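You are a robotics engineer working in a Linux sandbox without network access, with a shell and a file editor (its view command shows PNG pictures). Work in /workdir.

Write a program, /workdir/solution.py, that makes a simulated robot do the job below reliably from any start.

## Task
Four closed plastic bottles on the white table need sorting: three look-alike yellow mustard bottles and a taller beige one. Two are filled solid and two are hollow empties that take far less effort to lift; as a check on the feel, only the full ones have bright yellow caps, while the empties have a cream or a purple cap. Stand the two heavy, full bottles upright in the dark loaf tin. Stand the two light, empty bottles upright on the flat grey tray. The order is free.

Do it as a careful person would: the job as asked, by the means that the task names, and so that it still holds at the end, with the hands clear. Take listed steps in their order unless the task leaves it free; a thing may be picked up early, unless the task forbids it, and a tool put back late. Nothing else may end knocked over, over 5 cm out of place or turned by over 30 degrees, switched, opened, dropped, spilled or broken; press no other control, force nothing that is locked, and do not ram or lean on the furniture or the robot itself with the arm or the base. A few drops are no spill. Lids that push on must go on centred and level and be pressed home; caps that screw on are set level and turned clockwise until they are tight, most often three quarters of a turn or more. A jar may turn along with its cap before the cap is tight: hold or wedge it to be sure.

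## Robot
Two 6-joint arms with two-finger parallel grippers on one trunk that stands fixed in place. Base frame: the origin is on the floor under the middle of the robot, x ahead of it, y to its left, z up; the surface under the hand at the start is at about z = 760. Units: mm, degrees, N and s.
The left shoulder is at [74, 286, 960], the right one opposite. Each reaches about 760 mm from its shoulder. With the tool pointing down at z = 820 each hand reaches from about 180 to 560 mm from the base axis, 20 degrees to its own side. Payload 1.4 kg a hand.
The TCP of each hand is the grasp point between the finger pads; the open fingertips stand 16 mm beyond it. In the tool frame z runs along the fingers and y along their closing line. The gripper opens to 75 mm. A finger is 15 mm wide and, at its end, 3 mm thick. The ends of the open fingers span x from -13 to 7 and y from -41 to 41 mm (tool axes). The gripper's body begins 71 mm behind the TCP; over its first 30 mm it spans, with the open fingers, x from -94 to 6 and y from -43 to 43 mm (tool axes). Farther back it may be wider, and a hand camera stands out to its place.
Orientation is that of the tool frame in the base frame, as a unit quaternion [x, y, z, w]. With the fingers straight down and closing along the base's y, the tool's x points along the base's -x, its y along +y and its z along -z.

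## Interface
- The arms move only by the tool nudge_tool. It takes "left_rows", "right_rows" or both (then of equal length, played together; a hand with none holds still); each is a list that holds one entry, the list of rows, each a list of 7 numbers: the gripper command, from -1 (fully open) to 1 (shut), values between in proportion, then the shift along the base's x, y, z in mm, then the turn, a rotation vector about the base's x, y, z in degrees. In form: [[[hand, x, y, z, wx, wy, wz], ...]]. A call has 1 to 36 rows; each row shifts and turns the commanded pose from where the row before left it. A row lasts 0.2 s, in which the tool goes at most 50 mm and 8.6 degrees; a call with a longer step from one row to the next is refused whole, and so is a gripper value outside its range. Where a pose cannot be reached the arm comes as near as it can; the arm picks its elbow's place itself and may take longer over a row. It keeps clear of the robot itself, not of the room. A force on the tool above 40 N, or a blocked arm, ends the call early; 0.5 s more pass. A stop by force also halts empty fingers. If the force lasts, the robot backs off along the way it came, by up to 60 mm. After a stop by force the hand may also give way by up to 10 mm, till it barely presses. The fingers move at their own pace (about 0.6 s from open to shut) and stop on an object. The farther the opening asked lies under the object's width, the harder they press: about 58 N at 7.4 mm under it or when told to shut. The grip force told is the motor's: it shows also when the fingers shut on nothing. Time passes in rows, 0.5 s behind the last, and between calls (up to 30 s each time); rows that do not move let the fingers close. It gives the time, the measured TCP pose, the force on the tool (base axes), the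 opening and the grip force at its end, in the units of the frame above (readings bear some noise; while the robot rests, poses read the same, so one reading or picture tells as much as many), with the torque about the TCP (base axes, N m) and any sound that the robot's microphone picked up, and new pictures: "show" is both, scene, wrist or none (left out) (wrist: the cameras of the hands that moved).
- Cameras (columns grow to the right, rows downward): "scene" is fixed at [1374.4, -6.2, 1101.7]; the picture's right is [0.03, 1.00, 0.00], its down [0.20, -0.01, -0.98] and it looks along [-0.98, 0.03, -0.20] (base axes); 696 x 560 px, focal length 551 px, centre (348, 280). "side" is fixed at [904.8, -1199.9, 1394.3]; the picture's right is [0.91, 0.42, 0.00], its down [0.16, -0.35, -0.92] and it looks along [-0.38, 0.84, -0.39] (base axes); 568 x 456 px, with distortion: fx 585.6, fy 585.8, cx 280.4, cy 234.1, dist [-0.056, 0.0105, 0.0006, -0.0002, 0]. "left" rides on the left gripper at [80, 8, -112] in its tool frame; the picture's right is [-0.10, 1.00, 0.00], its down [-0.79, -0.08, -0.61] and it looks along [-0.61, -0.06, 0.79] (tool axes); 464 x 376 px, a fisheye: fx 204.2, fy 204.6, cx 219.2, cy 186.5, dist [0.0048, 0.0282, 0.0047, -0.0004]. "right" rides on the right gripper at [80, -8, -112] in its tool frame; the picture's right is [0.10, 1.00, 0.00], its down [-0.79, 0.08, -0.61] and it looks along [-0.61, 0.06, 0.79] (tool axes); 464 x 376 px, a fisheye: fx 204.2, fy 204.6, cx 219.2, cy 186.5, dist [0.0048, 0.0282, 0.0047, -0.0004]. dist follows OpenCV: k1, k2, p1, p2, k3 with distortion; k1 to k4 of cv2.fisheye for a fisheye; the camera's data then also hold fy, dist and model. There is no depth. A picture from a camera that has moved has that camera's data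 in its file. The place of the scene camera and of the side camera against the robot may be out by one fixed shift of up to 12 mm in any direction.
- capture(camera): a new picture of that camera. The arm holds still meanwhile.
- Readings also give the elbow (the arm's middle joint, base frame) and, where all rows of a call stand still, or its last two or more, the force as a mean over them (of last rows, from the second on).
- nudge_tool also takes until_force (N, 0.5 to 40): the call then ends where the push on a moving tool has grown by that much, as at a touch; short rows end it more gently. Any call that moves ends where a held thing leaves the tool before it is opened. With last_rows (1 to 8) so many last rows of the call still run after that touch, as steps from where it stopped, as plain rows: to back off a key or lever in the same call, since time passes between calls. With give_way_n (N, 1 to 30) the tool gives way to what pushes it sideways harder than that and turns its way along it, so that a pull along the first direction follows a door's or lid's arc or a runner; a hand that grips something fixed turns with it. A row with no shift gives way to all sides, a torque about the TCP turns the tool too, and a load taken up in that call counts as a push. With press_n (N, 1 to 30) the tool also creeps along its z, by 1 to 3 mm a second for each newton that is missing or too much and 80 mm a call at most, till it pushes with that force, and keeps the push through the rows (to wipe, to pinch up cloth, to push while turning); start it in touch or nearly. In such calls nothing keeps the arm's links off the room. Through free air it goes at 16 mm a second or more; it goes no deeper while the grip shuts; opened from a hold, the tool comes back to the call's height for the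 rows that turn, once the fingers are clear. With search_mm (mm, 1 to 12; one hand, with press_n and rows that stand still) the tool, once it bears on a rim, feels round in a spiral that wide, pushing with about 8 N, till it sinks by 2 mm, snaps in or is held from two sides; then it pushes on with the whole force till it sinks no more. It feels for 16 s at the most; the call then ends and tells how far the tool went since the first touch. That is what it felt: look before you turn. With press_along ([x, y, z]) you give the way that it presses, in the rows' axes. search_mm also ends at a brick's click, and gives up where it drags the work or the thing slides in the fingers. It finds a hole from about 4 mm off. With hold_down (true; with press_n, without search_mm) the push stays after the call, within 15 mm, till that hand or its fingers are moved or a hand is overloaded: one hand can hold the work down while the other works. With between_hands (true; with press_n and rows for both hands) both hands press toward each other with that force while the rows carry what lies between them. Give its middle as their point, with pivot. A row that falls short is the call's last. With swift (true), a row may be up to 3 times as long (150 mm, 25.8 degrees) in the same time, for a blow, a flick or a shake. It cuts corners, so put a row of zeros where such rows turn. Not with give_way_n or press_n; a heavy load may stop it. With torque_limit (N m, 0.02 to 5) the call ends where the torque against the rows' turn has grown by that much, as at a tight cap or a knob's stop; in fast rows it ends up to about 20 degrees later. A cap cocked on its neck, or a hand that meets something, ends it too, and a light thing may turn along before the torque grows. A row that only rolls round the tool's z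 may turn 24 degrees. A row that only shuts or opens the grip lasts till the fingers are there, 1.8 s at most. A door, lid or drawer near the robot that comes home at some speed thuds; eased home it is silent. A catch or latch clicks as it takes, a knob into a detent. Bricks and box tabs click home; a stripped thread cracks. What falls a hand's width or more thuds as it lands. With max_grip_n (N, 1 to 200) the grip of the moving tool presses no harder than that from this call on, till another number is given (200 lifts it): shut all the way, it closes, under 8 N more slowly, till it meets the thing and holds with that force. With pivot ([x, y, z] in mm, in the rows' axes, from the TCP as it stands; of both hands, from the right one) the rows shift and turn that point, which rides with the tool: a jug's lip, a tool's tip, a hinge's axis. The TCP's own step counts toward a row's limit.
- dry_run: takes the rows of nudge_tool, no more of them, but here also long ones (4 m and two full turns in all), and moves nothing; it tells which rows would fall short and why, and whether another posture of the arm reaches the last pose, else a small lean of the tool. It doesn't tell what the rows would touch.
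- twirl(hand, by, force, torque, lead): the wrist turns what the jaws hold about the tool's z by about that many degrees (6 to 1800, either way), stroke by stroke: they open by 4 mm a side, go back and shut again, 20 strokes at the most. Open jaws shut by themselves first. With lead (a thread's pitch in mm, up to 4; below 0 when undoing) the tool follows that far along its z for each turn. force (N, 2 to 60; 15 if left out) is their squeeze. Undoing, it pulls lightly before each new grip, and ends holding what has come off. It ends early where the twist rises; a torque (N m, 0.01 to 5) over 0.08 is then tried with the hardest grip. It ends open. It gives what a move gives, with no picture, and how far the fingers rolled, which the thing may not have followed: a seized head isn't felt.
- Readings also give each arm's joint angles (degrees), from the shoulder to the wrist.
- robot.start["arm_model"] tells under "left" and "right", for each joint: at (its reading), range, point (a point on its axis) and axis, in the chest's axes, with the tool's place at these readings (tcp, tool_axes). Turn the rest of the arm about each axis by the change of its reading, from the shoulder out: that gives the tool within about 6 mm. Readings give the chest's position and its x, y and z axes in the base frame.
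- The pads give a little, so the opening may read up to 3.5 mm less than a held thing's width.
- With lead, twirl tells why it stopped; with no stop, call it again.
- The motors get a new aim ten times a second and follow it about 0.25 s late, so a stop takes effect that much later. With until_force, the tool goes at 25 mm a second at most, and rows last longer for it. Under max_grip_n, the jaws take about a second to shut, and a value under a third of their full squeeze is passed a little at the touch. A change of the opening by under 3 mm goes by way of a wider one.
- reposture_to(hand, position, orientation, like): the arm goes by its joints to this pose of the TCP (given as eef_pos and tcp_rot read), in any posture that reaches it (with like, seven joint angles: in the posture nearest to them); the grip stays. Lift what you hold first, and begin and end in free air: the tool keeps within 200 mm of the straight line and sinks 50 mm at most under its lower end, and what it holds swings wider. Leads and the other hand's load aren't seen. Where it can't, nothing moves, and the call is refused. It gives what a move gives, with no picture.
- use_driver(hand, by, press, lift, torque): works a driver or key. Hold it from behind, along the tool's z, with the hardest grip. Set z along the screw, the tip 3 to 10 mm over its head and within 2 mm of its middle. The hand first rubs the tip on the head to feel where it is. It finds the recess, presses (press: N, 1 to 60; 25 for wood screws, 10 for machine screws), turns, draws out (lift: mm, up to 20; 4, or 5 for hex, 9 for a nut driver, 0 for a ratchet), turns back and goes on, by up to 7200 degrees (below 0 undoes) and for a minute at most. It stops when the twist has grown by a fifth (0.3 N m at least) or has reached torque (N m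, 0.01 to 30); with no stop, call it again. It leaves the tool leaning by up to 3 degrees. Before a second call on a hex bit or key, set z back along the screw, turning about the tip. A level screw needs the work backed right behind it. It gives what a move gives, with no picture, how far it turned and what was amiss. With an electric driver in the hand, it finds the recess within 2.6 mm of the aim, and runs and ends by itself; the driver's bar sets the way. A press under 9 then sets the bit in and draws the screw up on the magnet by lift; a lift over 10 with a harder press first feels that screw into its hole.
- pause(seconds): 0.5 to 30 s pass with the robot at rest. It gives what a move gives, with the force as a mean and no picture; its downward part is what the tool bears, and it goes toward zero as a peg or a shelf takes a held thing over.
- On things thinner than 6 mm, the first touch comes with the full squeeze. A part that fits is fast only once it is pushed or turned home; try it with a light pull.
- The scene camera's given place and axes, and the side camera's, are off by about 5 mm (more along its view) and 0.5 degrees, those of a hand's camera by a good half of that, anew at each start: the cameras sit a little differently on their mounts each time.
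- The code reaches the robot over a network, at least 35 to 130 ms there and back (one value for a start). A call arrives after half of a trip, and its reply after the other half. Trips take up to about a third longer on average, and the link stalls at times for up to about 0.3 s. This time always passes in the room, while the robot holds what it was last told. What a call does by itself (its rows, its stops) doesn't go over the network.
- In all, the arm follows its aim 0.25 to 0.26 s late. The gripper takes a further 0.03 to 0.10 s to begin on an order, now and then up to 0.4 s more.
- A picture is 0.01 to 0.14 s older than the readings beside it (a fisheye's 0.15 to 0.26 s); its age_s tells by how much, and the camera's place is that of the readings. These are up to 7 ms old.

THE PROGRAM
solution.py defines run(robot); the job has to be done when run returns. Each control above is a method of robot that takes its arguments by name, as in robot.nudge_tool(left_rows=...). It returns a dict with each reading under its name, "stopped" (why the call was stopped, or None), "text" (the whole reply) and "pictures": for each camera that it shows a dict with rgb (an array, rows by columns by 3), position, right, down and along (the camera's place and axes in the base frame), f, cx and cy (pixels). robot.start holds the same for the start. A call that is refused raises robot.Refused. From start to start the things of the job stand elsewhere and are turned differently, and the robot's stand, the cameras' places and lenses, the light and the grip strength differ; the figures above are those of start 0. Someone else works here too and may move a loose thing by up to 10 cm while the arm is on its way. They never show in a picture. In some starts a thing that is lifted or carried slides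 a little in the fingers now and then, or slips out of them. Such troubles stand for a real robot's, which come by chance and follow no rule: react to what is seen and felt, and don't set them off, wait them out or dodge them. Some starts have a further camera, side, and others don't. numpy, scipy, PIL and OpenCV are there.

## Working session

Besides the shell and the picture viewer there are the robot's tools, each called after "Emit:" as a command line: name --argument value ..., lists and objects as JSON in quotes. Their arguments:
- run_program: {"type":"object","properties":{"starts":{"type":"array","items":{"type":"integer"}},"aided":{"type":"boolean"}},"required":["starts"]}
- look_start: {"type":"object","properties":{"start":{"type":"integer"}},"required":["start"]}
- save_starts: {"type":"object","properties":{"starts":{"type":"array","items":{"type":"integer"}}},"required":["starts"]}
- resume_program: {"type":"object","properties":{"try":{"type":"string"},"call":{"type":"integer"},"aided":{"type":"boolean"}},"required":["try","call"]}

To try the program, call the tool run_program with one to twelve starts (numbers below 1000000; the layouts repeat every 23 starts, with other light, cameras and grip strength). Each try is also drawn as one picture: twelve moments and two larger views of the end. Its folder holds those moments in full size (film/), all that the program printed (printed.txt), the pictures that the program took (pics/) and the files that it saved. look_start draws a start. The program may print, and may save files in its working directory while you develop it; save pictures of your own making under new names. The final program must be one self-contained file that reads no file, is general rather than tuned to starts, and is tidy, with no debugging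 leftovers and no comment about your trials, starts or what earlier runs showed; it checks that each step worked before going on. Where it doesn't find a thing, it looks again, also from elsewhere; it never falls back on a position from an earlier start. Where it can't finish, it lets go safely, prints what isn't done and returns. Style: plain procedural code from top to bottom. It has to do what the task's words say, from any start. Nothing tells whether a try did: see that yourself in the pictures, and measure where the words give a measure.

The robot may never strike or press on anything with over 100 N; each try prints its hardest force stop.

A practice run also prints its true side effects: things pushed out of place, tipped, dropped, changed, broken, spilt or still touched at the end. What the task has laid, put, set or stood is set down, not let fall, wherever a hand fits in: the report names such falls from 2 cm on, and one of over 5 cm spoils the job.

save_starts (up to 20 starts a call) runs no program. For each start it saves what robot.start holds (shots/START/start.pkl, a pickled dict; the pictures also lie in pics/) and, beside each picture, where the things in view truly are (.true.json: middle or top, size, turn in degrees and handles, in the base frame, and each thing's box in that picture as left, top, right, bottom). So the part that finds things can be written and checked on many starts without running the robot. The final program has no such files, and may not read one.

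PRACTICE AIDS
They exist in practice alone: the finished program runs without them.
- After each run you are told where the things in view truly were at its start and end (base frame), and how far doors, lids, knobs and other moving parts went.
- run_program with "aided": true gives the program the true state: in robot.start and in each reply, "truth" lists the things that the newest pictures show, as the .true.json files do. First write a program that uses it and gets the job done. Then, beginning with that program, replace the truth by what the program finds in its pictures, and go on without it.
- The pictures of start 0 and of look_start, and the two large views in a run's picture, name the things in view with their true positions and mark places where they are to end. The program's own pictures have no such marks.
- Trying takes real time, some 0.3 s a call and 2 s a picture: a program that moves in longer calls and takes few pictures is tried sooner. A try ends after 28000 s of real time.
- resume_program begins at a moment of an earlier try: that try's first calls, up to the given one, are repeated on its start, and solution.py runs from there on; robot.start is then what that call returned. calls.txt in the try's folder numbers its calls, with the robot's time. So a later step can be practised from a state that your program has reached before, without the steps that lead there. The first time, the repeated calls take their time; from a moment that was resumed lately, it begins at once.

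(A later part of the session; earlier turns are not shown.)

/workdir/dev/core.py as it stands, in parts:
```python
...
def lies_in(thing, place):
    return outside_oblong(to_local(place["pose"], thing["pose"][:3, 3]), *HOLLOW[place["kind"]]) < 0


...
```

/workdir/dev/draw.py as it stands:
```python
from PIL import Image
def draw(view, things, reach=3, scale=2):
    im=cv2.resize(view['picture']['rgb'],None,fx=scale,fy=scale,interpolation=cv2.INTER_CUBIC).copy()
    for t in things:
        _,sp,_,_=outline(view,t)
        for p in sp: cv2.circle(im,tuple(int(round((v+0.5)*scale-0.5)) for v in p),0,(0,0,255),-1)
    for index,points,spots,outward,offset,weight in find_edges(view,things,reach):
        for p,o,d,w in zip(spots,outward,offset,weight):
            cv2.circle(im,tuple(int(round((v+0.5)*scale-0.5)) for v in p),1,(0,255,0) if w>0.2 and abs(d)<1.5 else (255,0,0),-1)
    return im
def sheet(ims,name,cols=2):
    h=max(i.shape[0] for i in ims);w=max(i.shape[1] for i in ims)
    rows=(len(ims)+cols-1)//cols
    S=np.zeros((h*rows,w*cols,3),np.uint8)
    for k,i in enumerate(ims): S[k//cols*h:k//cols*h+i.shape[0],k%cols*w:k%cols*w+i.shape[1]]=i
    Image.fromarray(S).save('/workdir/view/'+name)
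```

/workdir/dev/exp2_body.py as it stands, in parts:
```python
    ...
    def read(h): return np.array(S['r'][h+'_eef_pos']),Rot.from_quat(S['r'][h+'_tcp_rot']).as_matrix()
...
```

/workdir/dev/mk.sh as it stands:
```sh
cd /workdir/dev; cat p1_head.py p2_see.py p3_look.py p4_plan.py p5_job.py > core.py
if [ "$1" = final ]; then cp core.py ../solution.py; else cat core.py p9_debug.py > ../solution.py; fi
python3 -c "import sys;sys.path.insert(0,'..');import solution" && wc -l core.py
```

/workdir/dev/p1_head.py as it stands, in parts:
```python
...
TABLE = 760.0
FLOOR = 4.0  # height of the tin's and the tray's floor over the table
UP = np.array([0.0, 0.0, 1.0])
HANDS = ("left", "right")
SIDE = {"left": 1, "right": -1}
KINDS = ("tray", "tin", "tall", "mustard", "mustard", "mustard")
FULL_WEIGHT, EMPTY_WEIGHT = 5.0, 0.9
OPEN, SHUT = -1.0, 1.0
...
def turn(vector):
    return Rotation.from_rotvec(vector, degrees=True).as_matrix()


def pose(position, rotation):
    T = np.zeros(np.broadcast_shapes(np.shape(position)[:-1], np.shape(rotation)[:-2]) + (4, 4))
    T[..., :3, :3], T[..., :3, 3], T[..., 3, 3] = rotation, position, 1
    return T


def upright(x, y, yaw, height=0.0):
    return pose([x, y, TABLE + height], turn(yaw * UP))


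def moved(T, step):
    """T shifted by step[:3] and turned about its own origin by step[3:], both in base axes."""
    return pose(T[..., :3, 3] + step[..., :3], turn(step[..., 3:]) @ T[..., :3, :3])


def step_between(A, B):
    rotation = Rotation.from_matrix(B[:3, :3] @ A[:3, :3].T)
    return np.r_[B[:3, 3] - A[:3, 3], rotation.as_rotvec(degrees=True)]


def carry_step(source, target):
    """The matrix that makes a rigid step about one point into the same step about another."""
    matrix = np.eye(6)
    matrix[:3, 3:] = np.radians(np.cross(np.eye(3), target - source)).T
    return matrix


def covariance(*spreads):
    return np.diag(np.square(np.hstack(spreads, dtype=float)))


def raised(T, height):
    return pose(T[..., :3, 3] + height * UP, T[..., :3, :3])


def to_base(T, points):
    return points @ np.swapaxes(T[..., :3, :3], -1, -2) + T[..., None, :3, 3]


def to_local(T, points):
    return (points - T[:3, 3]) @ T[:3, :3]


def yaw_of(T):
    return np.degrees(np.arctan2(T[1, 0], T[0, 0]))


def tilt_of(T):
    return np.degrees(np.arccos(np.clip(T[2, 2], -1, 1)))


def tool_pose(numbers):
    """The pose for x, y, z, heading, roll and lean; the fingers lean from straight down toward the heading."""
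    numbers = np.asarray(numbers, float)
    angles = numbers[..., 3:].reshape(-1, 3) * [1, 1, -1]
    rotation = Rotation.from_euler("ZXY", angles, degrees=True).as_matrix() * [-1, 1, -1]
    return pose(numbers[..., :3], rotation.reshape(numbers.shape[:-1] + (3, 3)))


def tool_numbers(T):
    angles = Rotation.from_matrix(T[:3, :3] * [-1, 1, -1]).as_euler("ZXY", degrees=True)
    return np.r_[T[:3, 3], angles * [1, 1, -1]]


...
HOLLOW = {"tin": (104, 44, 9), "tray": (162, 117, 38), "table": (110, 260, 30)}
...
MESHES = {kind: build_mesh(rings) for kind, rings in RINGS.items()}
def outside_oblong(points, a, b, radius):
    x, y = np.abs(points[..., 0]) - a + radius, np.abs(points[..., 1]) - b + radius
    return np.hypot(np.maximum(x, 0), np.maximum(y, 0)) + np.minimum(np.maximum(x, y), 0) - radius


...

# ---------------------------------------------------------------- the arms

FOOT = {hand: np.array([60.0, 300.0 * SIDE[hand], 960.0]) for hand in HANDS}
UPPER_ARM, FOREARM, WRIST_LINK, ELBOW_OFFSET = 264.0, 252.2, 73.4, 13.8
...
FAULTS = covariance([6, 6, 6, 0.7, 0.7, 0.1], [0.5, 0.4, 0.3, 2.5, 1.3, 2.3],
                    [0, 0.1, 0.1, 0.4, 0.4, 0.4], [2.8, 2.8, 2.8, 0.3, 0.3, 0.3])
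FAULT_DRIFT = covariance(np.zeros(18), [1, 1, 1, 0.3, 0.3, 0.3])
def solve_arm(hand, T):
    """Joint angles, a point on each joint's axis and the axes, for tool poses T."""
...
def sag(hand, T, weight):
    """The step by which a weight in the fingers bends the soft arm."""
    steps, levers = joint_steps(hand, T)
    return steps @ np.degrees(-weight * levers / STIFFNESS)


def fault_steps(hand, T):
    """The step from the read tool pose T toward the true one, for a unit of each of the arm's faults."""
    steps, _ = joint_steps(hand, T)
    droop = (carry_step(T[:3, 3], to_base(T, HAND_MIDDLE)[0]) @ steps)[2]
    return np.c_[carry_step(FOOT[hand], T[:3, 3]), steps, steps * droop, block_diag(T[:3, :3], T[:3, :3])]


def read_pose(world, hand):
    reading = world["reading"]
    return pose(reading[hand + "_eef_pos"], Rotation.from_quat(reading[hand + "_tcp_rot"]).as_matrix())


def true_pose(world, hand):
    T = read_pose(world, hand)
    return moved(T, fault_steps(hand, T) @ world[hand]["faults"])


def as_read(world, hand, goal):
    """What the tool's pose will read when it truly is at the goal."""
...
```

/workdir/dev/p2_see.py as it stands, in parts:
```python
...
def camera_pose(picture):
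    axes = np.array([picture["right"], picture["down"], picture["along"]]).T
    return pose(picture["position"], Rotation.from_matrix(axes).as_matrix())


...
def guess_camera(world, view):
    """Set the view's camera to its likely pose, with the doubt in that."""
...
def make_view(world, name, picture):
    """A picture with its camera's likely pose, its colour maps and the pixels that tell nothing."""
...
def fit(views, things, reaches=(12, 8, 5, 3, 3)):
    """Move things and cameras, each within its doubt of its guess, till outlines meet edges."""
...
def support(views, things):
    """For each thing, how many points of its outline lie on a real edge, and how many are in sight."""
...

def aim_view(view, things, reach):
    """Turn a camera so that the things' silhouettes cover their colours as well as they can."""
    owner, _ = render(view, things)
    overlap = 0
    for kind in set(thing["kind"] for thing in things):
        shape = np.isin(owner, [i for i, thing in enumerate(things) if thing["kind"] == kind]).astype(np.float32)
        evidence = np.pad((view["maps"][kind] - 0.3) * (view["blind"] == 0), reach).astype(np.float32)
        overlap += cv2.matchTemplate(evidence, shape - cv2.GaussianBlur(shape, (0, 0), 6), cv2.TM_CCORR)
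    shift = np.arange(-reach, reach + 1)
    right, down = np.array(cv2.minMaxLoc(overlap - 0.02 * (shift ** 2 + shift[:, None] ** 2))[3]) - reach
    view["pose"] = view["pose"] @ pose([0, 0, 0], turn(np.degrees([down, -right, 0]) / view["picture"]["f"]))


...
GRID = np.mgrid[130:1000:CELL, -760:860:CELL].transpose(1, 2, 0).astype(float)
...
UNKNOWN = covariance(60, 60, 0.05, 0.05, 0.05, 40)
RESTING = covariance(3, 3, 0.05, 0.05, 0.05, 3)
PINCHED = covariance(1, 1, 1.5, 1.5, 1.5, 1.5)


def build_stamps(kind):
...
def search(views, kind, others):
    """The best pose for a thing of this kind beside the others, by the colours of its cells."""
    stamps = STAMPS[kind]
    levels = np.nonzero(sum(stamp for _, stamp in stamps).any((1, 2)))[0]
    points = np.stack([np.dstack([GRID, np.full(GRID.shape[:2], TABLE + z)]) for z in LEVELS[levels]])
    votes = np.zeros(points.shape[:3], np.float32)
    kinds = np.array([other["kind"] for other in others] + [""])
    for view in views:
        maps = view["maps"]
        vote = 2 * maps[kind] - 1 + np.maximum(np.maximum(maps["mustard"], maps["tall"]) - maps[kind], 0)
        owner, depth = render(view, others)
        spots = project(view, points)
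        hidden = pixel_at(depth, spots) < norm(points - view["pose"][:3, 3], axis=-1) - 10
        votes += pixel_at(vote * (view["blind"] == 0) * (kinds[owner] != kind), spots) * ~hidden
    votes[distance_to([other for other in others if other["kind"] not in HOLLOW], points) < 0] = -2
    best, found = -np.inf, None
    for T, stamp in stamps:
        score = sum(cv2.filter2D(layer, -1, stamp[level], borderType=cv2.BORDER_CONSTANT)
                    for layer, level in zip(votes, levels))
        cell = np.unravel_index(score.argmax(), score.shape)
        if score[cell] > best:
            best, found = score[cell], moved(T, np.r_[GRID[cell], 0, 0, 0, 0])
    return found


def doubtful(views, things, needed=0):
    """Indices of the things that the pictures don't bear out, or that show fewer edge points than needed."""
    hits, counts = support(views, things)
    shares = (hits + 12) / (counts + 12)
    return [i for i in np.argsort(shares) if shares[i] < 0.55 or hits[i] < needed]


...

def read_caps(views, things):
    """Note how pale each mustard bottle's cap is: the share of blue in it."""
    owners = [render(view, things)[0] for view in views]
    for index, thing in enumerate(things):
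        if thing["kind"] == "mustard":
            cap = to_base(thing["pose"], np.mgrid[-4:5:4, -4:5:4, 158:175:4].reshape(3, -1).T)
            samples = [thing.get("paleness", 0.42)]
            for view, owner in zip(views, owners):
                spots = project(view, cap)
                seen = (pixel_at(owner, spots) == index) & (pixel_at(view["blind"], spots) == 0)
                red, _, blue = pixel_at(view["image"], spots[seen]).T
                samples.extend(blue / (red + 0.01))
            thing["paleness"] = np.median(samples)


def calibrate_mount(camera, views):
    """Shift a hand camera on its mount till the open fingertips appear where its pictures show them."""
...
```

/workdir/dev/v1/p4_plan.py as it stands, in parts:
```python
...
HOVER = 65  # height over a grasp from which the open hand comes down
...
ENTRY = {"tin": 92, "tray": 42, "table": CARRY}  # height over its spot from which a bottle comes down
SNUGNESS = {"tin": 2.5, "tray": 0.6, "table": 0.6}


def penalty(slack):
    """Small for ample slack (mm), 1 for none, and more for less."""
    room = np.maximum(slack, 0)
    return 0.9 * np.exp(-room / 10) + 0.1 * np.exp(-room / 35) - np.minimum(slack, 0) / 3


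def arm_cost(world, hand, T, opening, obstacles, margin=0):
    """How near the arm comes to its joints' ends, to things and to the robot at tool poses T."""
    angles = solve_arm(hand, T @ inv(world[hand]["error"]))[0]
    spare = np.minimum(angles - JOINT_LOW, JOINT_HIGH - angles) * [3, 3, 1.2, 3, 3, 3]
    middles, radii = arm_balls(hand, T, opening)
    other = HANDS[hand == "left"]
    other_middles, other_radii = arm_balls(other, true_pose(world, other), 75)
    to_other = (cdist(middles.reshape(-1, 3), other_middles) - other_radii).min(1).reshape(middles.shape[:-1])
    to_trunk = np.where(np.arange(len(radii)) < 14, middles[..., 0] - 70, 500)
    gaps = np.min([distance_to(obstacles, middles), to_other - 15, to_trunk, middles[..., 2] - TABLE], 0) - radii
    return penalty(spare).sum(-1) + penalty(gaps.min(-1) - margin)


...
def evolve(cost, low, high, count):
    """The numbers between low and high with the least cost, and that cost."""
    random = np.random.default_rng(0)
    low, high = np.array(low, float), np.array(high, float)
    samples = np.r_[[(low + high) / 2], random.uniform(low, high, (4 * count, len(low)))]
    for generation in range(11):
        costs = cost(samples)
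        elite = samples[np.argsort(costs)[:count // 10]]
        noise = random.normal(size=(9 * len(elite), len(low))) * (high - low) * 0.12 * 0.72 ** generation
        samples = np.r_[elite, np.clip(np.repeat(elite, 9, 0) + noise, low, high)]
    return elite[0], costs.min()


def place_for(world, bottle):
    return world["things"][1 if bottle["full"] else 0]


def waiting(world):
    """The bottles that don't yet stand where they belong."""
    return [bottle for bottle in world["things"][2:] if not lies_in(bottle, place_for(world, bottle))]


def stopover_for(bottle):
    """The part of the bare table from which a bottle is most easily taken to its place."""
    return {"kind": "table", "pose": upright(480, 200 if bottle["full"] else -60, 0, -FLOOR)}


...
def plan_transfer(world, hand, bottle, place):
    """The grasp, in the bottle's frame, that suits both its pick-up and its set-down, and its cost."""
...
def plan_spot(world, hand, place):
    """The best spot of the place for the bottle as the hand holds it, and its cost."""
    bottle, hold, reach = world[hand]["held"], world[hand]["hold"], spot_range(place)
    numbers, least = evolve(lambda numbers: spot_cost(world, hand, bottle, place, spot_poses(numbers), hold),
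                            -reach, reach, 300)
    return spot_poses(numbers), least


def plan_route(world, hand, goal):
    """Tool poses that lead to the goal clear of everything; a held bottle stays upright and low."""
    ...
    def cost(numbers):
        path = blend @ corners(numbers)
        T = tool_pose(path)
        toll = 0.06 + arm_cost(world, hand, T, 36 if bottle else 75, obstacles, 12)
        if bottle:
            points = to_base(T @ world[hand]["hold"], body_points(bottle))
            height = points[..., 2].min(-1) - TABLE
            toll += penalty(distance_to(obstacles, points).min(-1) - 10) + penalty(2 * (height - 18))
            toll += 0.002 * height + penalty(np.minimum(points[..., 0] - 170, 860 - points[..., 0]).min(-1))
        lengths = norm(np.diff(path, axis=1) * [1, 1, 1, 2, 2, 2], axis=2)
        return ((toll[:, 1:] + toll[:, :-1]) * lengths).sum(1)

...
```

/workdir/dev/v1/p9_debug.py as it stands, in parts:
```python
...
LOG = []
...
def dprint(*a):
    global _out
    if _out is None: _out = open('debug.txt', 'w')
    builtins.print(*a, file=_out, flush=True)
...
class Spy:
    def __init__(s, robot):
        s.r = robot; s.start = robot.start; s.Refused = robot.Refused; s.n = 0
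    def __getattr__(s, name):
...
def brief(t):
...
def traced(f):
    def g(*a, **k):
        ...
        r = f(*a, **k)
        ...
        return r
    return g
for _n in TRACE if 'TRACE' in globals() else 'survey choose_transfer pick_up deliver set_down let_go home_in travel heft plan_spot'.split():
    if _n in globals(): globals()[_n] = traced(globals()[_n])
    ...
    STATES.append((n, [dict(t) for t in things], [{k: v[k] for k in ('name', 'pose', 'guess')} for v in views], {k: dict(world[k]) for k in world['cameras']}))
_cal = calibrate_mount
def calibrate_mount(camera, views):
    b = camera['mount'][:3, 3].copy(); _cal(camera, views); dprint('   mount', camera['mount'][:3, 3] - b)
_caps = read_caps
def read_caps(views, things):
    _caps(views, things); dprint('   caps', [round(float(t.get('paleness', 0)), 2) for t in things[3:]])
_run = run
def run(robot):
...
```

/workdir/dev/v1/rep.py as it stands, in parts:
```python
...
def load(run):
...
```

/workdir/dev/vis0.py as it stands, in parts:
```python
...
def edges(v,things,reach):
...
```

```bash
cd /workdir/dev; cat > p3_look.py <<'E'
# ---------------------------------------------------------------- keeping track

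def new_world(robot):
    world = {"robot": robot, "reading": robot.start, "cameras": list(robot.start["pictures"]), "things": []}
    for name, picture in robot.start["pictures"].items():
        if name in HANDS:
            world[name] = {"mount": inv(read_pose(world, name)) @ camera_pose(picture), "faults": np.zeros(24),
                           "doubt": FAULTS, "grip": OPEN, "load": 0.0, "held": None, "hold": np.eye(4)}
        else:
            world[name] = {"pose": camera_pose(picture), "doubt": covariance(9, 9, 9, 0.5, 0.5, 0.5)}
    return world


def take_view(world, name):
    return make_view(world, name, world["robot"].capture(camera=name)["pictures"][name])


def keep_camera(world, view):
    """Take over what a fit has told of a fixed camera's place or of an arm's faults."""
    camera = world[view["name"]]
    if view["name"] not in HANDS:
        camera.update(pose=view["pose"], doubt=covariance(0.3, 0.3, 0.3, 0.02, 0.02, 0.02))
        return
    tool, steps = view["pose"] @ inv(camera["mount"]), fault_steps(view["name"], view["read"])
    to_tool = carry_step(view["pose"][:3, 3], tool[:3, 3])
    before, after = steps @ camera["doubt"] @ steps.T, to_tool @ view["doubt left"] @ to_tool.T
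    gain = camera["doubt"] @ steps.T @ inv(before)
    camera["faults"] = camera["faults"] + gain @ (step_between(view["read"], tool) - steps @ camera["faults"])
    camera["doubt"] = camera["doubt"] + gain @ (after - before) @ gain.T + FAULT_DRIFT


def judge_bottles(world):
    """Take the two bottles for full that feel heaviest, as far as they were lifted, and have the yellowest caps."""
    def heaviness(bottle):
        return (bottle.get("weight", 2.7) - 2.7) / 2 + (0.42 - bottle.get("paleness", 0.62)) / 0.2

    for rank, bottle in enumerate(sorted(world["things"][2:], key=heaviness)):
        bottle["full"] = rank >= 2


def conclude(world, views):
    """Take over the outcome of a fit; tell whether the pictures of all cameras bear it out."""
    things = world["things"]
    steady = [view for view in views if not astray(view, things)]
    for view in steady:
        keep_camera(world, view)
    unsure = doubtful(views, things, 0.45)
    for index, thing in enumerate(things):
        thing["sure"] = index not in unsure
        if thing["hand"]:
            world[thing["hand"]]["hold"] = inv(world[thing["hand"]]["mount"] @ thing["from camera"]) @ thing["pose"]
        else:
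            thing["pose"] = standing(things, thing["kind"], thing["pose"])
    if not any(thing["hand"] for thing in things):
        read_caps(steady, things)
        judge_bottles(world)
    return not unsure and len(steady) == len(views)


def expect(world, views, looseness):
    """Put the cameras and the things where they should be if nothing has happened."""
    for view in views:
        guess_camera(world, view)
    for thing in world["things"]:
        thing.update(pose=thing["before"], guess=thing["before"], doubt=RESTING, hand=None)
        for hand in HANDS:
            if world[hand]["held"] is thing:
                tool = true_pose(world, hand)
                T = tool @ world[hand]["hold"]
                to_foot = looseness * carry_step(tool[:3, 3], T[:3, 3])
                thing.update(pose=T, doubt=to_foot @ PINCHED @ to_foot.T, hand=hand)
                thing["from camera"] = inv(world[hand]["mount"]) @ world[hand]["hold"]


def has_moved(thing):
    step = step_between(thing["before"], thing["pose"])
    return not thing["hand"] and (norm(step[:3]) > 12 or norm(step[3:]) > 12)


def look(world):
    """Bring the world up to date from all cameras; tell whether all is clearly seen and nothing has moved."""
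    things, views = world["things"], [take_view(world, name) for name in world["cameras"]]
    for thing in things:
        thing["before"] = thing["pose"]
    expect(world, views, 1)
    fit(views, things)
    if doubtful(views, things) or any(astray(view, things) for view in views):
        expect(world, views, 4)
        repair(views, things)
    return conclude(world, views) and not any(has_moved(thing) for thing in things)


E
python3 - <<'E'
s=open('p3_look.py').read()
s=s.replace('''inv(world[thing["hand"]]["mount"] @ thing["from camera"]) @ thing["pose"]''','''inv(true_pose(world, thing["hand"])) @ thing["pose"]''')
open('p3_look.py','w').write(s)

s=open('p1_head.py').read()
s=s.replace('''

# ---------------------------------------------------------------- the arms''','''

def ground_under(things, T):
    """What a bottle at this pose is over: the tray, the tin or the bare table."""
    for place in things:
        if place["kind"] in HOLLOW and outside_oblong(to_local(place["pose"], T[:3, 3]), *HOLLOW[place["kind"]]) < 0:
            return place["kind"]
    return "table"


def standing(things, kind, T):
    """The pose nearest to T in which a thing of this kind stands on what is under it."""
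    return upright(T[0, 3], T[1, 3], yaw_of(T), FLOOR * (kind not in HOLLOW and ground_under(things, T) != "table"))


# ---------------------------------------------------------------- the arms''')
open('p1_head.py','w').write(s)

s=open('p2_see.py').read()
i=s.index("def doubtful(");j=s.index("def read_caps")
s=s[:i]+'''def doubtful(views, things, share=0.55, needed=0):
    """Indices of the things with less than this share of their outline on edges, or with too few edge points."""
    hits, counts = support(views, things)
    shares = (hits + 12) / (counts + 12)
    return [i for i in np.argsort(shares) if shares[i] < share or hits[i] < needed]


def astray(view, things):
    """Whether a hand's picture as a whole fails to match the things."""
    hits, counts = support([view], things)
    return view["name"] in HANDS and hits.sum() + 12 < 0.5 * (counts.sum() + 12)


def try_changes(views, things, number, changes):
    """Fit anew after each of these changes to one thing or view, and keep the outcome that finds the most edges."""
    best = -np.inf
    for change in changes:
        items = [dict(item) for item in things + views]
        items[number].update(change)
        fit(items[len(things):], items[:len(things)])
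        hits, counts = support(items[len(things):], items[:len(things)])
        if (hits - 0.4 * counts).sum() > best:
            best, outcome = (hits - 0.4 * counts).sum(), items
    for item, fitted in zip(things + views, outcome):
        item.update(fitted)


def repair(views, things, needed=0):
    """Search anew for the things and the hand cameras that the pictures don't bear out."""
    fit(views, things, (20, 14, 8, 5, 3))
    for _ in range(2):
        for index in doubtful(views, things, needed=needed):
            if not things[index]["hand"] and index in doubtful(views, things, needed=needed):
                found = search(views, things[index]["kind"], things[:index] + things[index + 1:])
                starts = [things[index]["pose"]] + [found @ pose([0, 0, 0], turn(yaw * UP)) for yaw in (0, 45, 90, 135)]
                try_changes(views, things, index, [{"pose": T, "guess": T, "doubt": UNKNOWN} for T in starts])
        for number, view in enumerate(views, len(things)):
            if astray(view, things):
                starts = [moved(view["guess"], shift) for shift in 15 * np.r_[np.eye(6)[:3], -np.eye(6)[:3], [[0] * 6]]]
                try_changes(views, things, number, [{"pose": aimed(dict(view, pose=T), things), "doubt": LOST}
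                                                    for T in starts])


def find_all(views):
    """All six things from scratch, while the hands' cameras are still only roughly known."""
    things = []
    for kind in KINDS:
        found = search(views, kind, things)
        things.append({"kind": kind, "pose": found, "guess": found, "doubt": UNKNOWN, "hand": None, "tries": 0})
        if len(things) >= 3:
            for view in views:
                if view["name"] in HANDS:
                    view["pose"] = aimed(view, things)
            fit(views, things, (12, 8, 5))
    repair(views, things, 60)
    return things


'''+s[j:]
s=s.replace('''def aim_view(view, things, reach):
    """Turn a camera so that''','''def aimed(view, things, reach=40):
    """The camera's pose, turned so that''')
s=s.replace('''    view["pose"] = view["pose"] @ pose([0, 0, 0], turn(np.degrees([down, -right, 0]) / view["picture"]["f"]))''','''    return view["pose"] @ pose([0, 0, 0], turn(np.degrees([down, -right, 0]) / view["picture"]["f"]))''')
s=s.replace('''PINCHED = covariance(1, 1, 1.5, 1.5, 1.5, 1.5)
''','''PINCHED = covariance(1, 1, 1.5, 1.5, 1.5, 1.5)
LOST = covariance(15, 15, 15, 4, 4, 4)
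''')
s=s.replace('''np.r_[GRID[cell], 0, 0, 0, 0])
    return found''','''np.r_[GRID[cell], 0, 0, 0, 0])
    return standing(others, kind, found)''')
open('p2_see.py','w').write(s)

s=open('p4_plan.py').read()
s=s.replace('''solve_arm(hand, T @ inv(world[hand]["error"]))[0]''','''solve_arm(hand, T)[0] - world[hand]["faults"][6:12]''')
s=s.replace('''    random = np.random.default_rng(0)
''','').replace("random.uniform","RANDOM.uniform").replace("random.normal","RANDOM.normal")
s=s.replace('''SNUGNESS = {"tin": 2.5, "tray": 0.6, "table": 0.6}
''','''SNUGNESS = {"tin": 2.5, "tray": 0.6, "table": 0.6}
RANDOM = np.random.default_rng(0)
''')
s=s.replace('''    return [bottle for bottle in world["things"][2:] if not lies_in(bottle, place_for(world, bottle))]''','''    return [bottle for bottle in world["things"][2:]
            if ground_under(world["things"], bottle["pose"]) != place_for(world, bottle)["kind"]]''')
s=s.replace('''def stopover_for(bottle):''','''def stopover_for(world, bottle):''').replace('''upright(480, 200 if''','''upright(np.mean(world["band"]), 200 if''')
s=s.replace('''            toll += 0.002 * height + penalty(np.minimum(points[..., 0] - 170, 860 - points[..., 0]).min(-1))
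''','''            toll += 0.003 * height + 0.005 * np.abs(path[..., 0] - np.clip(path[..., 0], *world["band"]))
''')
open('p4_plan.py','w').write(s)
E
cat > p5_job.py <<'E'
# ---------------------------------------------------------------- moving

# Tool poses of the left hand, high over everything: x, y, z, heading, roll, lean. The right hand's are mirrored.
PARK = [370, 380, 1130, -15, 0, 40]
VIEWPOINTS = [[380, 190, 1130, -10, 0, 38], [450, 150, 1150, 10, 0, 50], [340, 260, 1170, -30, 0, 48]]
AWKWARD = 2.5  # a plan that costs more is not carried out


def for_hand(hand, numbers):
    return tool_pose(np.multiply(numbers, [1, SIDE[hand], 1, SIDE[hand], SIDE[hand], 1]))


def on_cap(world, hand):
    return 28 < world["reading"][hand + "_opening"] < 42


def part_with(world, hand):
    """Note that the hand holds nothing any more, and that its bottle should stand under it."""
    arm = world[hand]
    arm["held"]["pose"] = standing(world["things"], arm["held"]["kind"], true_pose(world, hand) @ arm["hold"])
    arm.update(held=None, hold=np.eye(4), load=0.0)


def send(world, hand, steps, still=2):
    """Play the steps and then hold still; tell whether nothing stopped the hand or slipped out of it."""
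    rows = [[world[hand]["grip"]] + [float(value) for value in step] for step in list(steps) + [[0] * 6] * still]
    for first in range(0, len(rows), 36):
        try:
            world["reading"] = world["robot"].nudge_tool(**{hand + "_rows": [rows[first:first + 36]]}, show="none")
        except world["robot"].Refused as refusal:
            print("A move was refused:", refusal)
            return False
        if world[hand]["held"] and not on_cap(world, hand):
            print("A bottle has slipped out of the", hand, "hand.")
            part_with(world, hand)
            return False
        if world["reading"]["stopped"]:
            return False
    return True


def move(world, hand, waypoints, pace=30):
    """Go through true tool poses at this pace (mm a row), aiming off by what the load bends the arm."""
    path = [read_pose(world, hand)]
    for waypoint in waypoints:
        start, goal = path[-1], as_read(world, hand, waypoint)
        gap = step_between(start, goal)
        count = int(max(norm(gap[:3]), 5 * norm(gap[3:])) / pace) + 1
        path += list(tool_pose(np.linspace(tool_numbers(start), tool_numbers(goal), count + 1)[1:]))
    aims = [moved(T, -sag(hand, T, world[hand]["load"])) for T in path]
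    return send(world, hand, map(step_between, aims, aims[1:]))


def reach(world, hand, goal):
    """Move slowly to a true tool pose and make up for what friction leaves undone; tell whether it got there."""
    for _ in range(4):
        if not move(world, hand, [goal], 10):
            return False
        miss = step_between(true_pose(world, hand), goal)
        if norm(miss[:3]) < 2 and norm(miss[3:]) < 1.2:
            break
    return norm(miss[:3]) < 12


def travel(world, hand, goal):
    return move(world, hand, plan_route(world, hand, goal), 16 if world[hand]["held"] else 30)


def grip(world, hand, command):
    world[hand]["grip"] = command
    return send(world, hand, [], still=5)


def bear(world, hand, load):
    """Take up or give up a load without moving the hand."""
    change = sag(hand, read_pose(world, hand), world[hand]["load"] - load)
    world[hand]["load"] = load
    return send(world, hand, [change / 4] * 4)


def heft(world, hand):
    """The downward pull on the hand, or None; friction cancels between a move up and a move down."""
    forces = []
    for rise in (6, -6):
        if not send(world, hand, [[0, 0, rise, 0, 0, 0]] * 3, still=4):
            return None
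        forces.append(world["reading"].get(hand + "_mean force", world["reading"][hand + "_contact_force"])[2])
    return -np.mean(forces)


def home_in(world, hand, anchor, relative, heights):
    """Bring the tool, or what it holds, down by these heights to a pose on the anchor, looking at each."""
    arm = world[hand]
    for height in heights + heights[-1:] * 3:
        if not (reach(world, hand, raised(anchor["pose"] @ relative, height) @ inv(arm["hold"])) and look(world)):
            return False
        miss = step_between(true_pose(world, hand) @ arm["hold"], raised(anchor["pose"] @ relative, heights[-1]))
        if norm(miss[:3]) < 2.8 and norm(miss[3:]) < 2:
            return True
    return norm(miss[:3]) < 5 and norm(miss[3:]) < 5


def lift(world, hand):
    """Take the held bottle's weight and raise it straight up, clear of what it stands on or in."""
    bottle, tool = world[hand]["held"], true_pose(world, hand)
    T = tool @ world[hand]["hold"]
    rise = max(TABLE + ENTRY[ground_under(world["things"], T)] - T[2, 3], 0)
    return bear(world, hand, FULL_WEIGHT if bottle["full"] else EMPTY_WEIGHT) and reach(world, hand, raised(tool, rise))


def clearance(world, hand):
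    """The height of the held bottle's lowest point over what it will stand on."""
    kind, T = world[hand]["held"]["kind"], true_pose(world, hand) @ world[hand]["hold"]
    return to_base(T, MESHES[kind]["points"][1])[:, 2].min() - standing(world["things"], kind, T)[2, 3]


def set_down(world, hand):
    """Lower the held bottle and take its weight off the arm; tell whether it is seen to stand upright."""
    lowered = raised(true_pose(world, hand), -clearance(world, hand))
    if not (move(world, hand, [lowered], 4) and bear(world, hand, 0.0)):
        return False
    for tolerance in (1, 1.5, 2, 2.5, 3, 4):
        if not send(world, hand, [[0, 0, -(max(clearance(world, hand), 0) + 3) / 3, 0, 0, 0]] * 3):
            return False
        look(world)
        if clearance(world, hand) < tolerance:
            return tilt_of(world[hand]["held"]["pose"]) < 6
    return False


def let_go(world, hand):
    """Open the fingers and rise clear."""
    if world[hand]["held"]:
        part_with(world, hand)
    grip(world, hand, OPEN)
    clear = raised(true_pose(world, hand), HOVER + 5)
    if not reach(world, hand, clear):
        reach(world, hand, clear)


# ---------------------------------------------------------------- the job

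def survey(world):
    """Look at the table from one place after another till all six things are found; tell whether they are."""
    earlier = {hand: [make_view(world, hand, world["robot"].start["pictures"][hand])] for hand in HANDS}
    for viewpoint in VIEWPOINTS:
        views = []
        for hand in HANDS:
            for numbers in (viewpoint, PARK):
                move(world, hand, [for_hand(hand, numbers)])
                views.append(take_view(world, hand))
            calibrate_mount(world[hand], earlier[hand] + views[-2:])
        views += [take_view(world, name) for name in world["cameras"] if name not in HANDS]
        for view in views:
            guess_camera(world, view)
        world["things"] = find_all(views)
        if not doubtful(views, world["things"], 0.5, 60) and conclude(world, views):
            return True
    world["things"] = []
    return False


def choose_transfer(world):
    """The easiest next move of a bottle, by way of the table if need be: hand, bottle and grasp, or None."""
    for destination in (place_for, stopover_for):
        options = [(*plan_transfer(world, hand, bottle, destination(world, bottle)), hand, bottle)
                   for bottle in waiting(world) for hand in HANDS]
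        options = [option for option in options if option[1] < AWKWARD]
        if options:
            grasp, _, hand, bottle = min(options, key=lambda option: option[1] + 0.2 * option[3]["tries"])
            return hand, bottle, grasp
    return None


def pick_up(world, hand, bottle, grasp):
    """Take the bottle by its cap, lift it and weigh it against the empty hand."""
    bottle["tries"] += 1
    unladen = heft(world, hand) if travel(world, hand, raised(bottle["pose"] @ grasp, HOVER)) else None
    if unladen is None or not home_in(world, hand, bottle, grasp, [HOVER, 30, 0]):
        return
    if not (grip(world, hand, SHUT) and on_cap(world, hand)):
        return
    world[hand].update(held=bottle, hold=inv(true_pose(world, hand)) @ bottle["pose"])
    laden = heft(world, hand) if lift(world, hand) else None
    if laden is not None:
        bottle["weight"] = laden - unladen
        judge_bottles(world)


def deliver(world, hand):
    """Carry the held bottle to its place, or failing that to a stopover, and stand it there."""
    arm, bottle = world[hand], world[hand]["held"]
    for attempt in range(7):
        look(world)
        place = place_for(world, bottle)
        spot, cost = plan_spot(world, hand, place)
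        if cost > AWKWARD or attempt >= 5:
            place = stopover_for(world, bottle)
            spot, _ = plan_spot(world, hand, place)
        entry = ENTRY[place["kind"]]
        heights = [entry, 80, 40, 12] if place["kind"] == "tin" else [entry, 12]
        arrived = travel(world, hand, raised(place["pose"] @ spot, entry) @ inv(arm["hold"]))
        if arrived and home_in(world, hand, place, spot, heights) and set_down(world, hand):
            return
        if arm["held"]:
            lift(world, hand)
        if not arm["held"]:
            return
    set_down(world, hand)


def sort_bottles(world):
    """Move one bottle after another till none is left that can be moved, and end with both hands parked."""
    working = None
    for _ in range(16):
        choice = choose_transfer(world) if all(thing["sure"] for thing in world["things"]) else None
        if working and (choice is None or choice[0] != working):
            travel(world, working, for_hand(working, PARK))
            working = None
        elif choice is None:
            if all(thing["sure"] for thing in world["things"]) or not survey(world):
                return
        if choice:
            working = choice[0]
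            pick_up(world, *choice)
            if world[working]["held"]:
                deliver(world, working)
            let_go(world, working)
        look(world)
    if working:
        travel(world, working, for_hand(working, PARK))


def run(robot):
    world = new_world(robot)
    for hand in HANDS:
        x, y, z, heading, _, _ = tool_numbers(read_pose(world, hand))
        move(world, hand, [tool_pose([x, y, max(z, 1015), heading, 0, 3]), tool_pose([x, y, 1055, heading, 0, 14])])
    if survey(world):
        depths = [thing["pose"][0, 3] for thing in world["things"]]
        world["band"] = min(depths), max(depths)
        sort_bottles(world)
    if not world["things"]:
        print("Not done: the tray, the tin and four standing bottles can't all be made out.")
    for bottle in waiting(world):
        print(f"Not done: the {bottle['kind']} bottle at {bottle['pose'][:2, 3].round()} doesn't stand",
              "in the tin." if bottle["full"] else "on the tray.")
E
python3 - <<'E'
s=open('p9_debug.py').read()
i=s.index("for _n in TRACE");j=s.index("_cal = calibrate_mount")
s=s[:i]+'''for _n in 'survey choose_transfer pick_up deliver set_down let_go home_in travel heft plan_spot repair lift'.split():
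    if _n in globals(): globals()[_n] = traced(globals()[_n])
_try = try_changes
def try_changes(views, things, number, changes):
    b = brief(things[number]) if number < len(things) else views[number - len(things)]['name']
    _try(views, things, number, changes); dprint('   RELOCATE', b, '->', brief(things[number]) if number < len(things) else '')
_conclude = conclude
STATES = []
def conclude(world, views):
    things = world['things']; S = [support([v], things) for v in views]; h, c = np.sum(S, 0); n = world['robot'].n
    prior = {k: dict(world[k]) for k in world['cameras']}; seen = [dict(t) for t in things]
    ok = _conclude(world, views)
    dprint(f'   look #{n}', '' if ok else 'UNSURE', ' '.join(f'{brief(t)}{a:.0f}/{b:.0f}' for t, a, b in zip(things, h, c)))
    for v, (a, b) in zip(views, S):
        if v['name'] in HANDS:
            M = inv(world[v['name']]['mount']); d = step_between(v['guess'] @ M, v['pose'] @ M)
            if norm(d) > 1 or v['pose'][2, 3] < 1150: dprint('        ', v['name'], f'{a.sum():.0f}/{b.sum():.0f}', 'news', d, 'tool', tool_numbers(v['pose'] @ M), 'slide %s' % step_between(prior[v['name']]['hold'], world[v['name']]['hold']) if world[v['name']]['held'] else '')
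    tr = {}
    for e in LOG[-len(views):]:
        for t in e[2].get('truth', []):
            if t['name'].endswith(('bottle', 'tin', 'tray')): tr[t['name']] = t
    if tr: dprint('         TRUTH', ' '.join(f"{k[:5]}({t.get('centre', t.get('top'))},{t['yaw']},{t.get('tilt')})".replace('.0', '').replace(' ', '') for k, t in sorted(tr.items())))
    STATES.append((n, seen, [{k: v[k] for k in ('name', 'pose', 'guess')} for v in views], prior))
    return ok
'''+s[j:]
i=s.index("_caps = read_caps");j=s.index("_run = run")
s=s[:i]+'''_judge = judge_bottles
_last = [None]
def judge_bottles(world):
    _judge(world); w = [round(float(t.get('weight', 0)), 1) for t in world['things'][2:]]
    if w != _last[0]: dprint('   judge', w, [round(float(t.get('paleness', 0)), 2) for t in world['things'][3:]], [t['full'] for t in world['things'][2:]])
    _last[0] = w
'''+s[j:]
s=s.replace("s.Refused = robot.Refused;","s.Refused = robot.Refused;")
open('p9_debug.py','w').write(s)
E
sh mk.sh; cat t3.py
```

```text
1166 core.py
import os
os.environ['OMP_NUM_THREADS']='1';os.environ['OPENBLAS_NUM_THREADS']='1'
exec(open('p1_head.py').read()+open('p2_see.py').read())
from data import *
import time,sys
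cv2.setNumThreads(1)
def new_world(d):
    w={'reading':d}
    for n,p in d['pictures'].items():
        if n in HANDS: w[n]=dict(error=np.eye(4),mount=inv(read_pose(w,n))@camera_pose(p),doubt=np.array([7,7,7,3,3,3.]))
        else: w[n]=dict(pose=camera_pose(p),doubt=np.array([9,9,9,.5,.5,.5]))
    return w
def errs(things,L):
    out=[]
    for t in things:
        ks={'mustard':['honey','mild','must']}.get(t['kind'],[t['kind']])
        k=min(ks,key=lambda k:norm(t['pose'][:2,3]-L[k][:2]))
        out.append((k,round(norm(t['pose'][:2,3]-L[k][:2])),round((yaw_of(t['pose'])-L[k][2]+90)%180-90)))
    return out
def one(s):
    d=start(s);w=new_world(d);t0=time.time()
    views=[make_view(w,n,p) for n,p in d['pictures'].items() if n!='side' or len(sys.argv)<2]
    T=find_all(views);e=errs(T,layout(s))
    bad=len({k for k,_,_ in e})<6 or any(a>20 or abs(b)>8 for _,a,b in e)
    return f"{s} {'BAD' if bad else 'ok '} {e if bad else [a for _,a,_ in e]} {support(views,T).round(2)} {time.time()-t0:.1f}"
if __name__=='__main__':
    from multiprocessing import Pool
    for r in Pool(2).imap(one,range(46)): print(r)
```

```bash
cd /workdir/dev; cat > t23.py <<'E'
exec(open('rep.py').read().split("if __name__")[0])
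cv2.setNumThreads(1)
class Fake:
    def __init__(s,start): s.start=start;s.pics={}
    def capture(s,camera): return {'pictures':{camera:s.pics[camera]}}
def goto(w,L,n):
    start,LOG,_=L
    w['reading']=[e[2] for e in LOG[:n] if e[0]!='capture'][-1]
    for e in LOG[:n]:
        if e[0]=='capture': w['robot'].pics.update(e[2]['pictures'])
def surveyed(L):
    start,LOG,ST=L;w=new_world(Fake(start));views=[]
    early={h:[make_view(w,h,start['pictures'][h])] for h in HANDS}
    for i,e in enumerate(LOG[:ST[0][0]]):
        if e[0]=='capture': views.append(make_view(w,e[1]['camera'],e[2]['pictures'][e[1]['camera']]))
        else: w['reading']=e[2]
    for h in HANDS: calibrate_mount(w[h],early[h]+[v for v in views if v['name']==h])
    for v in views: guess_camera(w,v)
    w['things']=find_all(views);ok=not doubtful(views,w['things'],.5,60) and conclude(w,views)
    h,c=support(views,w['things'])
    return w,ok,(h+12)/(c+12)
def one(r):
    L=load(r);t0=time.time();w,ok,sh=surveyed(L);t1=time.time()
    n=L[2][1][0];goto(w,L,n)
    before={h:true_pose(w,h) for h in HANDS};ok2=look(w)
    h=min(HANDS,key=lambda h:before[h][2,3])
    return f"{r} {ok} {(100*sh).astype(int)} {t1-t0:.0f}s | {ok2} {step_between(before[h],true_pose(w,h))} {time.time()-t1:.1f}s {[t['full'] for t in w['things'][2:]]}"
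if __name__=='__main__':
    from multiprocessing import Pool
    for o in Pool(2).imap(one,['8/%d'%s for s in range(8)]+['9/%d'%s for s in range(8,20)]): print(o,flush=True)
E
python3 t23.py
```

```text
8/0 True [82 91 89 93 82 85] 10s | True [-3.4 -2.6 -5.9 -0.4  0.6 -0. ] 1.2s [False, True, False, True]
8/1 True [72 84 84 90 90 80] 10s | True [ 5.6  1.1  1.5 -0.1 -0.1 -0.5] 1.5s [False, True, False, True]
8/2 True [74 86 82 93 86 92] 8s | True [ 3.2 -3.6  0.3 -0.7 -0.3 -0.1] 0.9s [False, True, False, True]
8/3 True [80 80 91 94 90 79] 9s | True [ 0.8 -1.6 -2.2 -0.5  0.2  0.1] 1.0s [False, True, False, True]
8/4 True [82 91 78 90 92 96] 8s | True [ 0.6 -3.   0.3 -0.5  0.2 -0.1] 1.0s [False, True, True, False]
8/5 True [76 92 86 91 88 89] 8s | True [-3.6  1.4 -1.2 -0.4  0.2 -0.1] 0.9s [False, True, True, False]
8/6 True [79 90 89 92 87 85] 7s | True [-0.6 -8.   1.5 -0.9  0.3 -0.4] 0.8s [False, True, False, True]
8/7 True [73 89 86 91 79 90] 7s | True [-4.8  2.  -4.4 -0.1  0.5 -0.1] 0.8s [False, False, True, True]
9/8 True [83 84 88 90 91 85] 7s | True [ 0.1 -2.8 -0.1 -0.7  0.1 -0.1] 0.9s [False, True, False, True]
9/9 True [83 97 87 89 87 82] 7s | True [ 3.6 -3.  -0.3 -0.8  0.1 -0.2] 0.8s [False, True, False, True]
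9/10 True [77 93 79 84 77 87] 7s | True [-0.4 -0.8 -0.2 -0.5  0.3  0.1] 0.8s [False, True, False, True]
9/11 True [84 75 85 88 89 94] 7s | True [-5.7  4.5 -3.2 -0.5  0.1  0.1] 0.9s [False, False, True, True]
9/12 True [66 89 90 91 86 88] 7s | True [ 1.4  2.1  0.6 -0.4 -0.1 -0.2] 0.8s [False, True, False, True]
9/13 True [72 78 88 93 92 86] 7s | True [  1.  -16.3  -7.5  -1.7   1.7   0.7] 0.8s [False, False, True, True]
9/14 True [78 98 84 93 87 84] 9s | True [ 0.9 -2.6 -0.  -0.5  0.2  0.3] 1.2s [False, True, False, True]
9/15 True [84 85 83 87 86 83] 9s | True [-0.2 -1.2 -4.7 -0.1  0.4  0.1] 1.0s [False, True, True, False]
9/16 True [82 84 85 82 82 79] 9s | True [ 0.7  1.7  0.1 -0.4 -0.  -0.2] 1.0s [False, True, False, True]
9/17 True [77 94 81 86 83 89] 10s | True [-3.7  1.9 -2.2 -0.6  0.1  0.1] 1.2s [False, True, False, True]
9/18 True [78 86 84 89 87 84] 7s | True [-0.2 -1.3 -1.3 -0.5  0.5 -0.1] 0.8s [False, True, True, False]
9/19 True [74 85 85 83 93 87] 7s | True [-12.5  -3.3  -3.   -0.6   0.6  -0.9] 0.8s [False, True, False, True]
```

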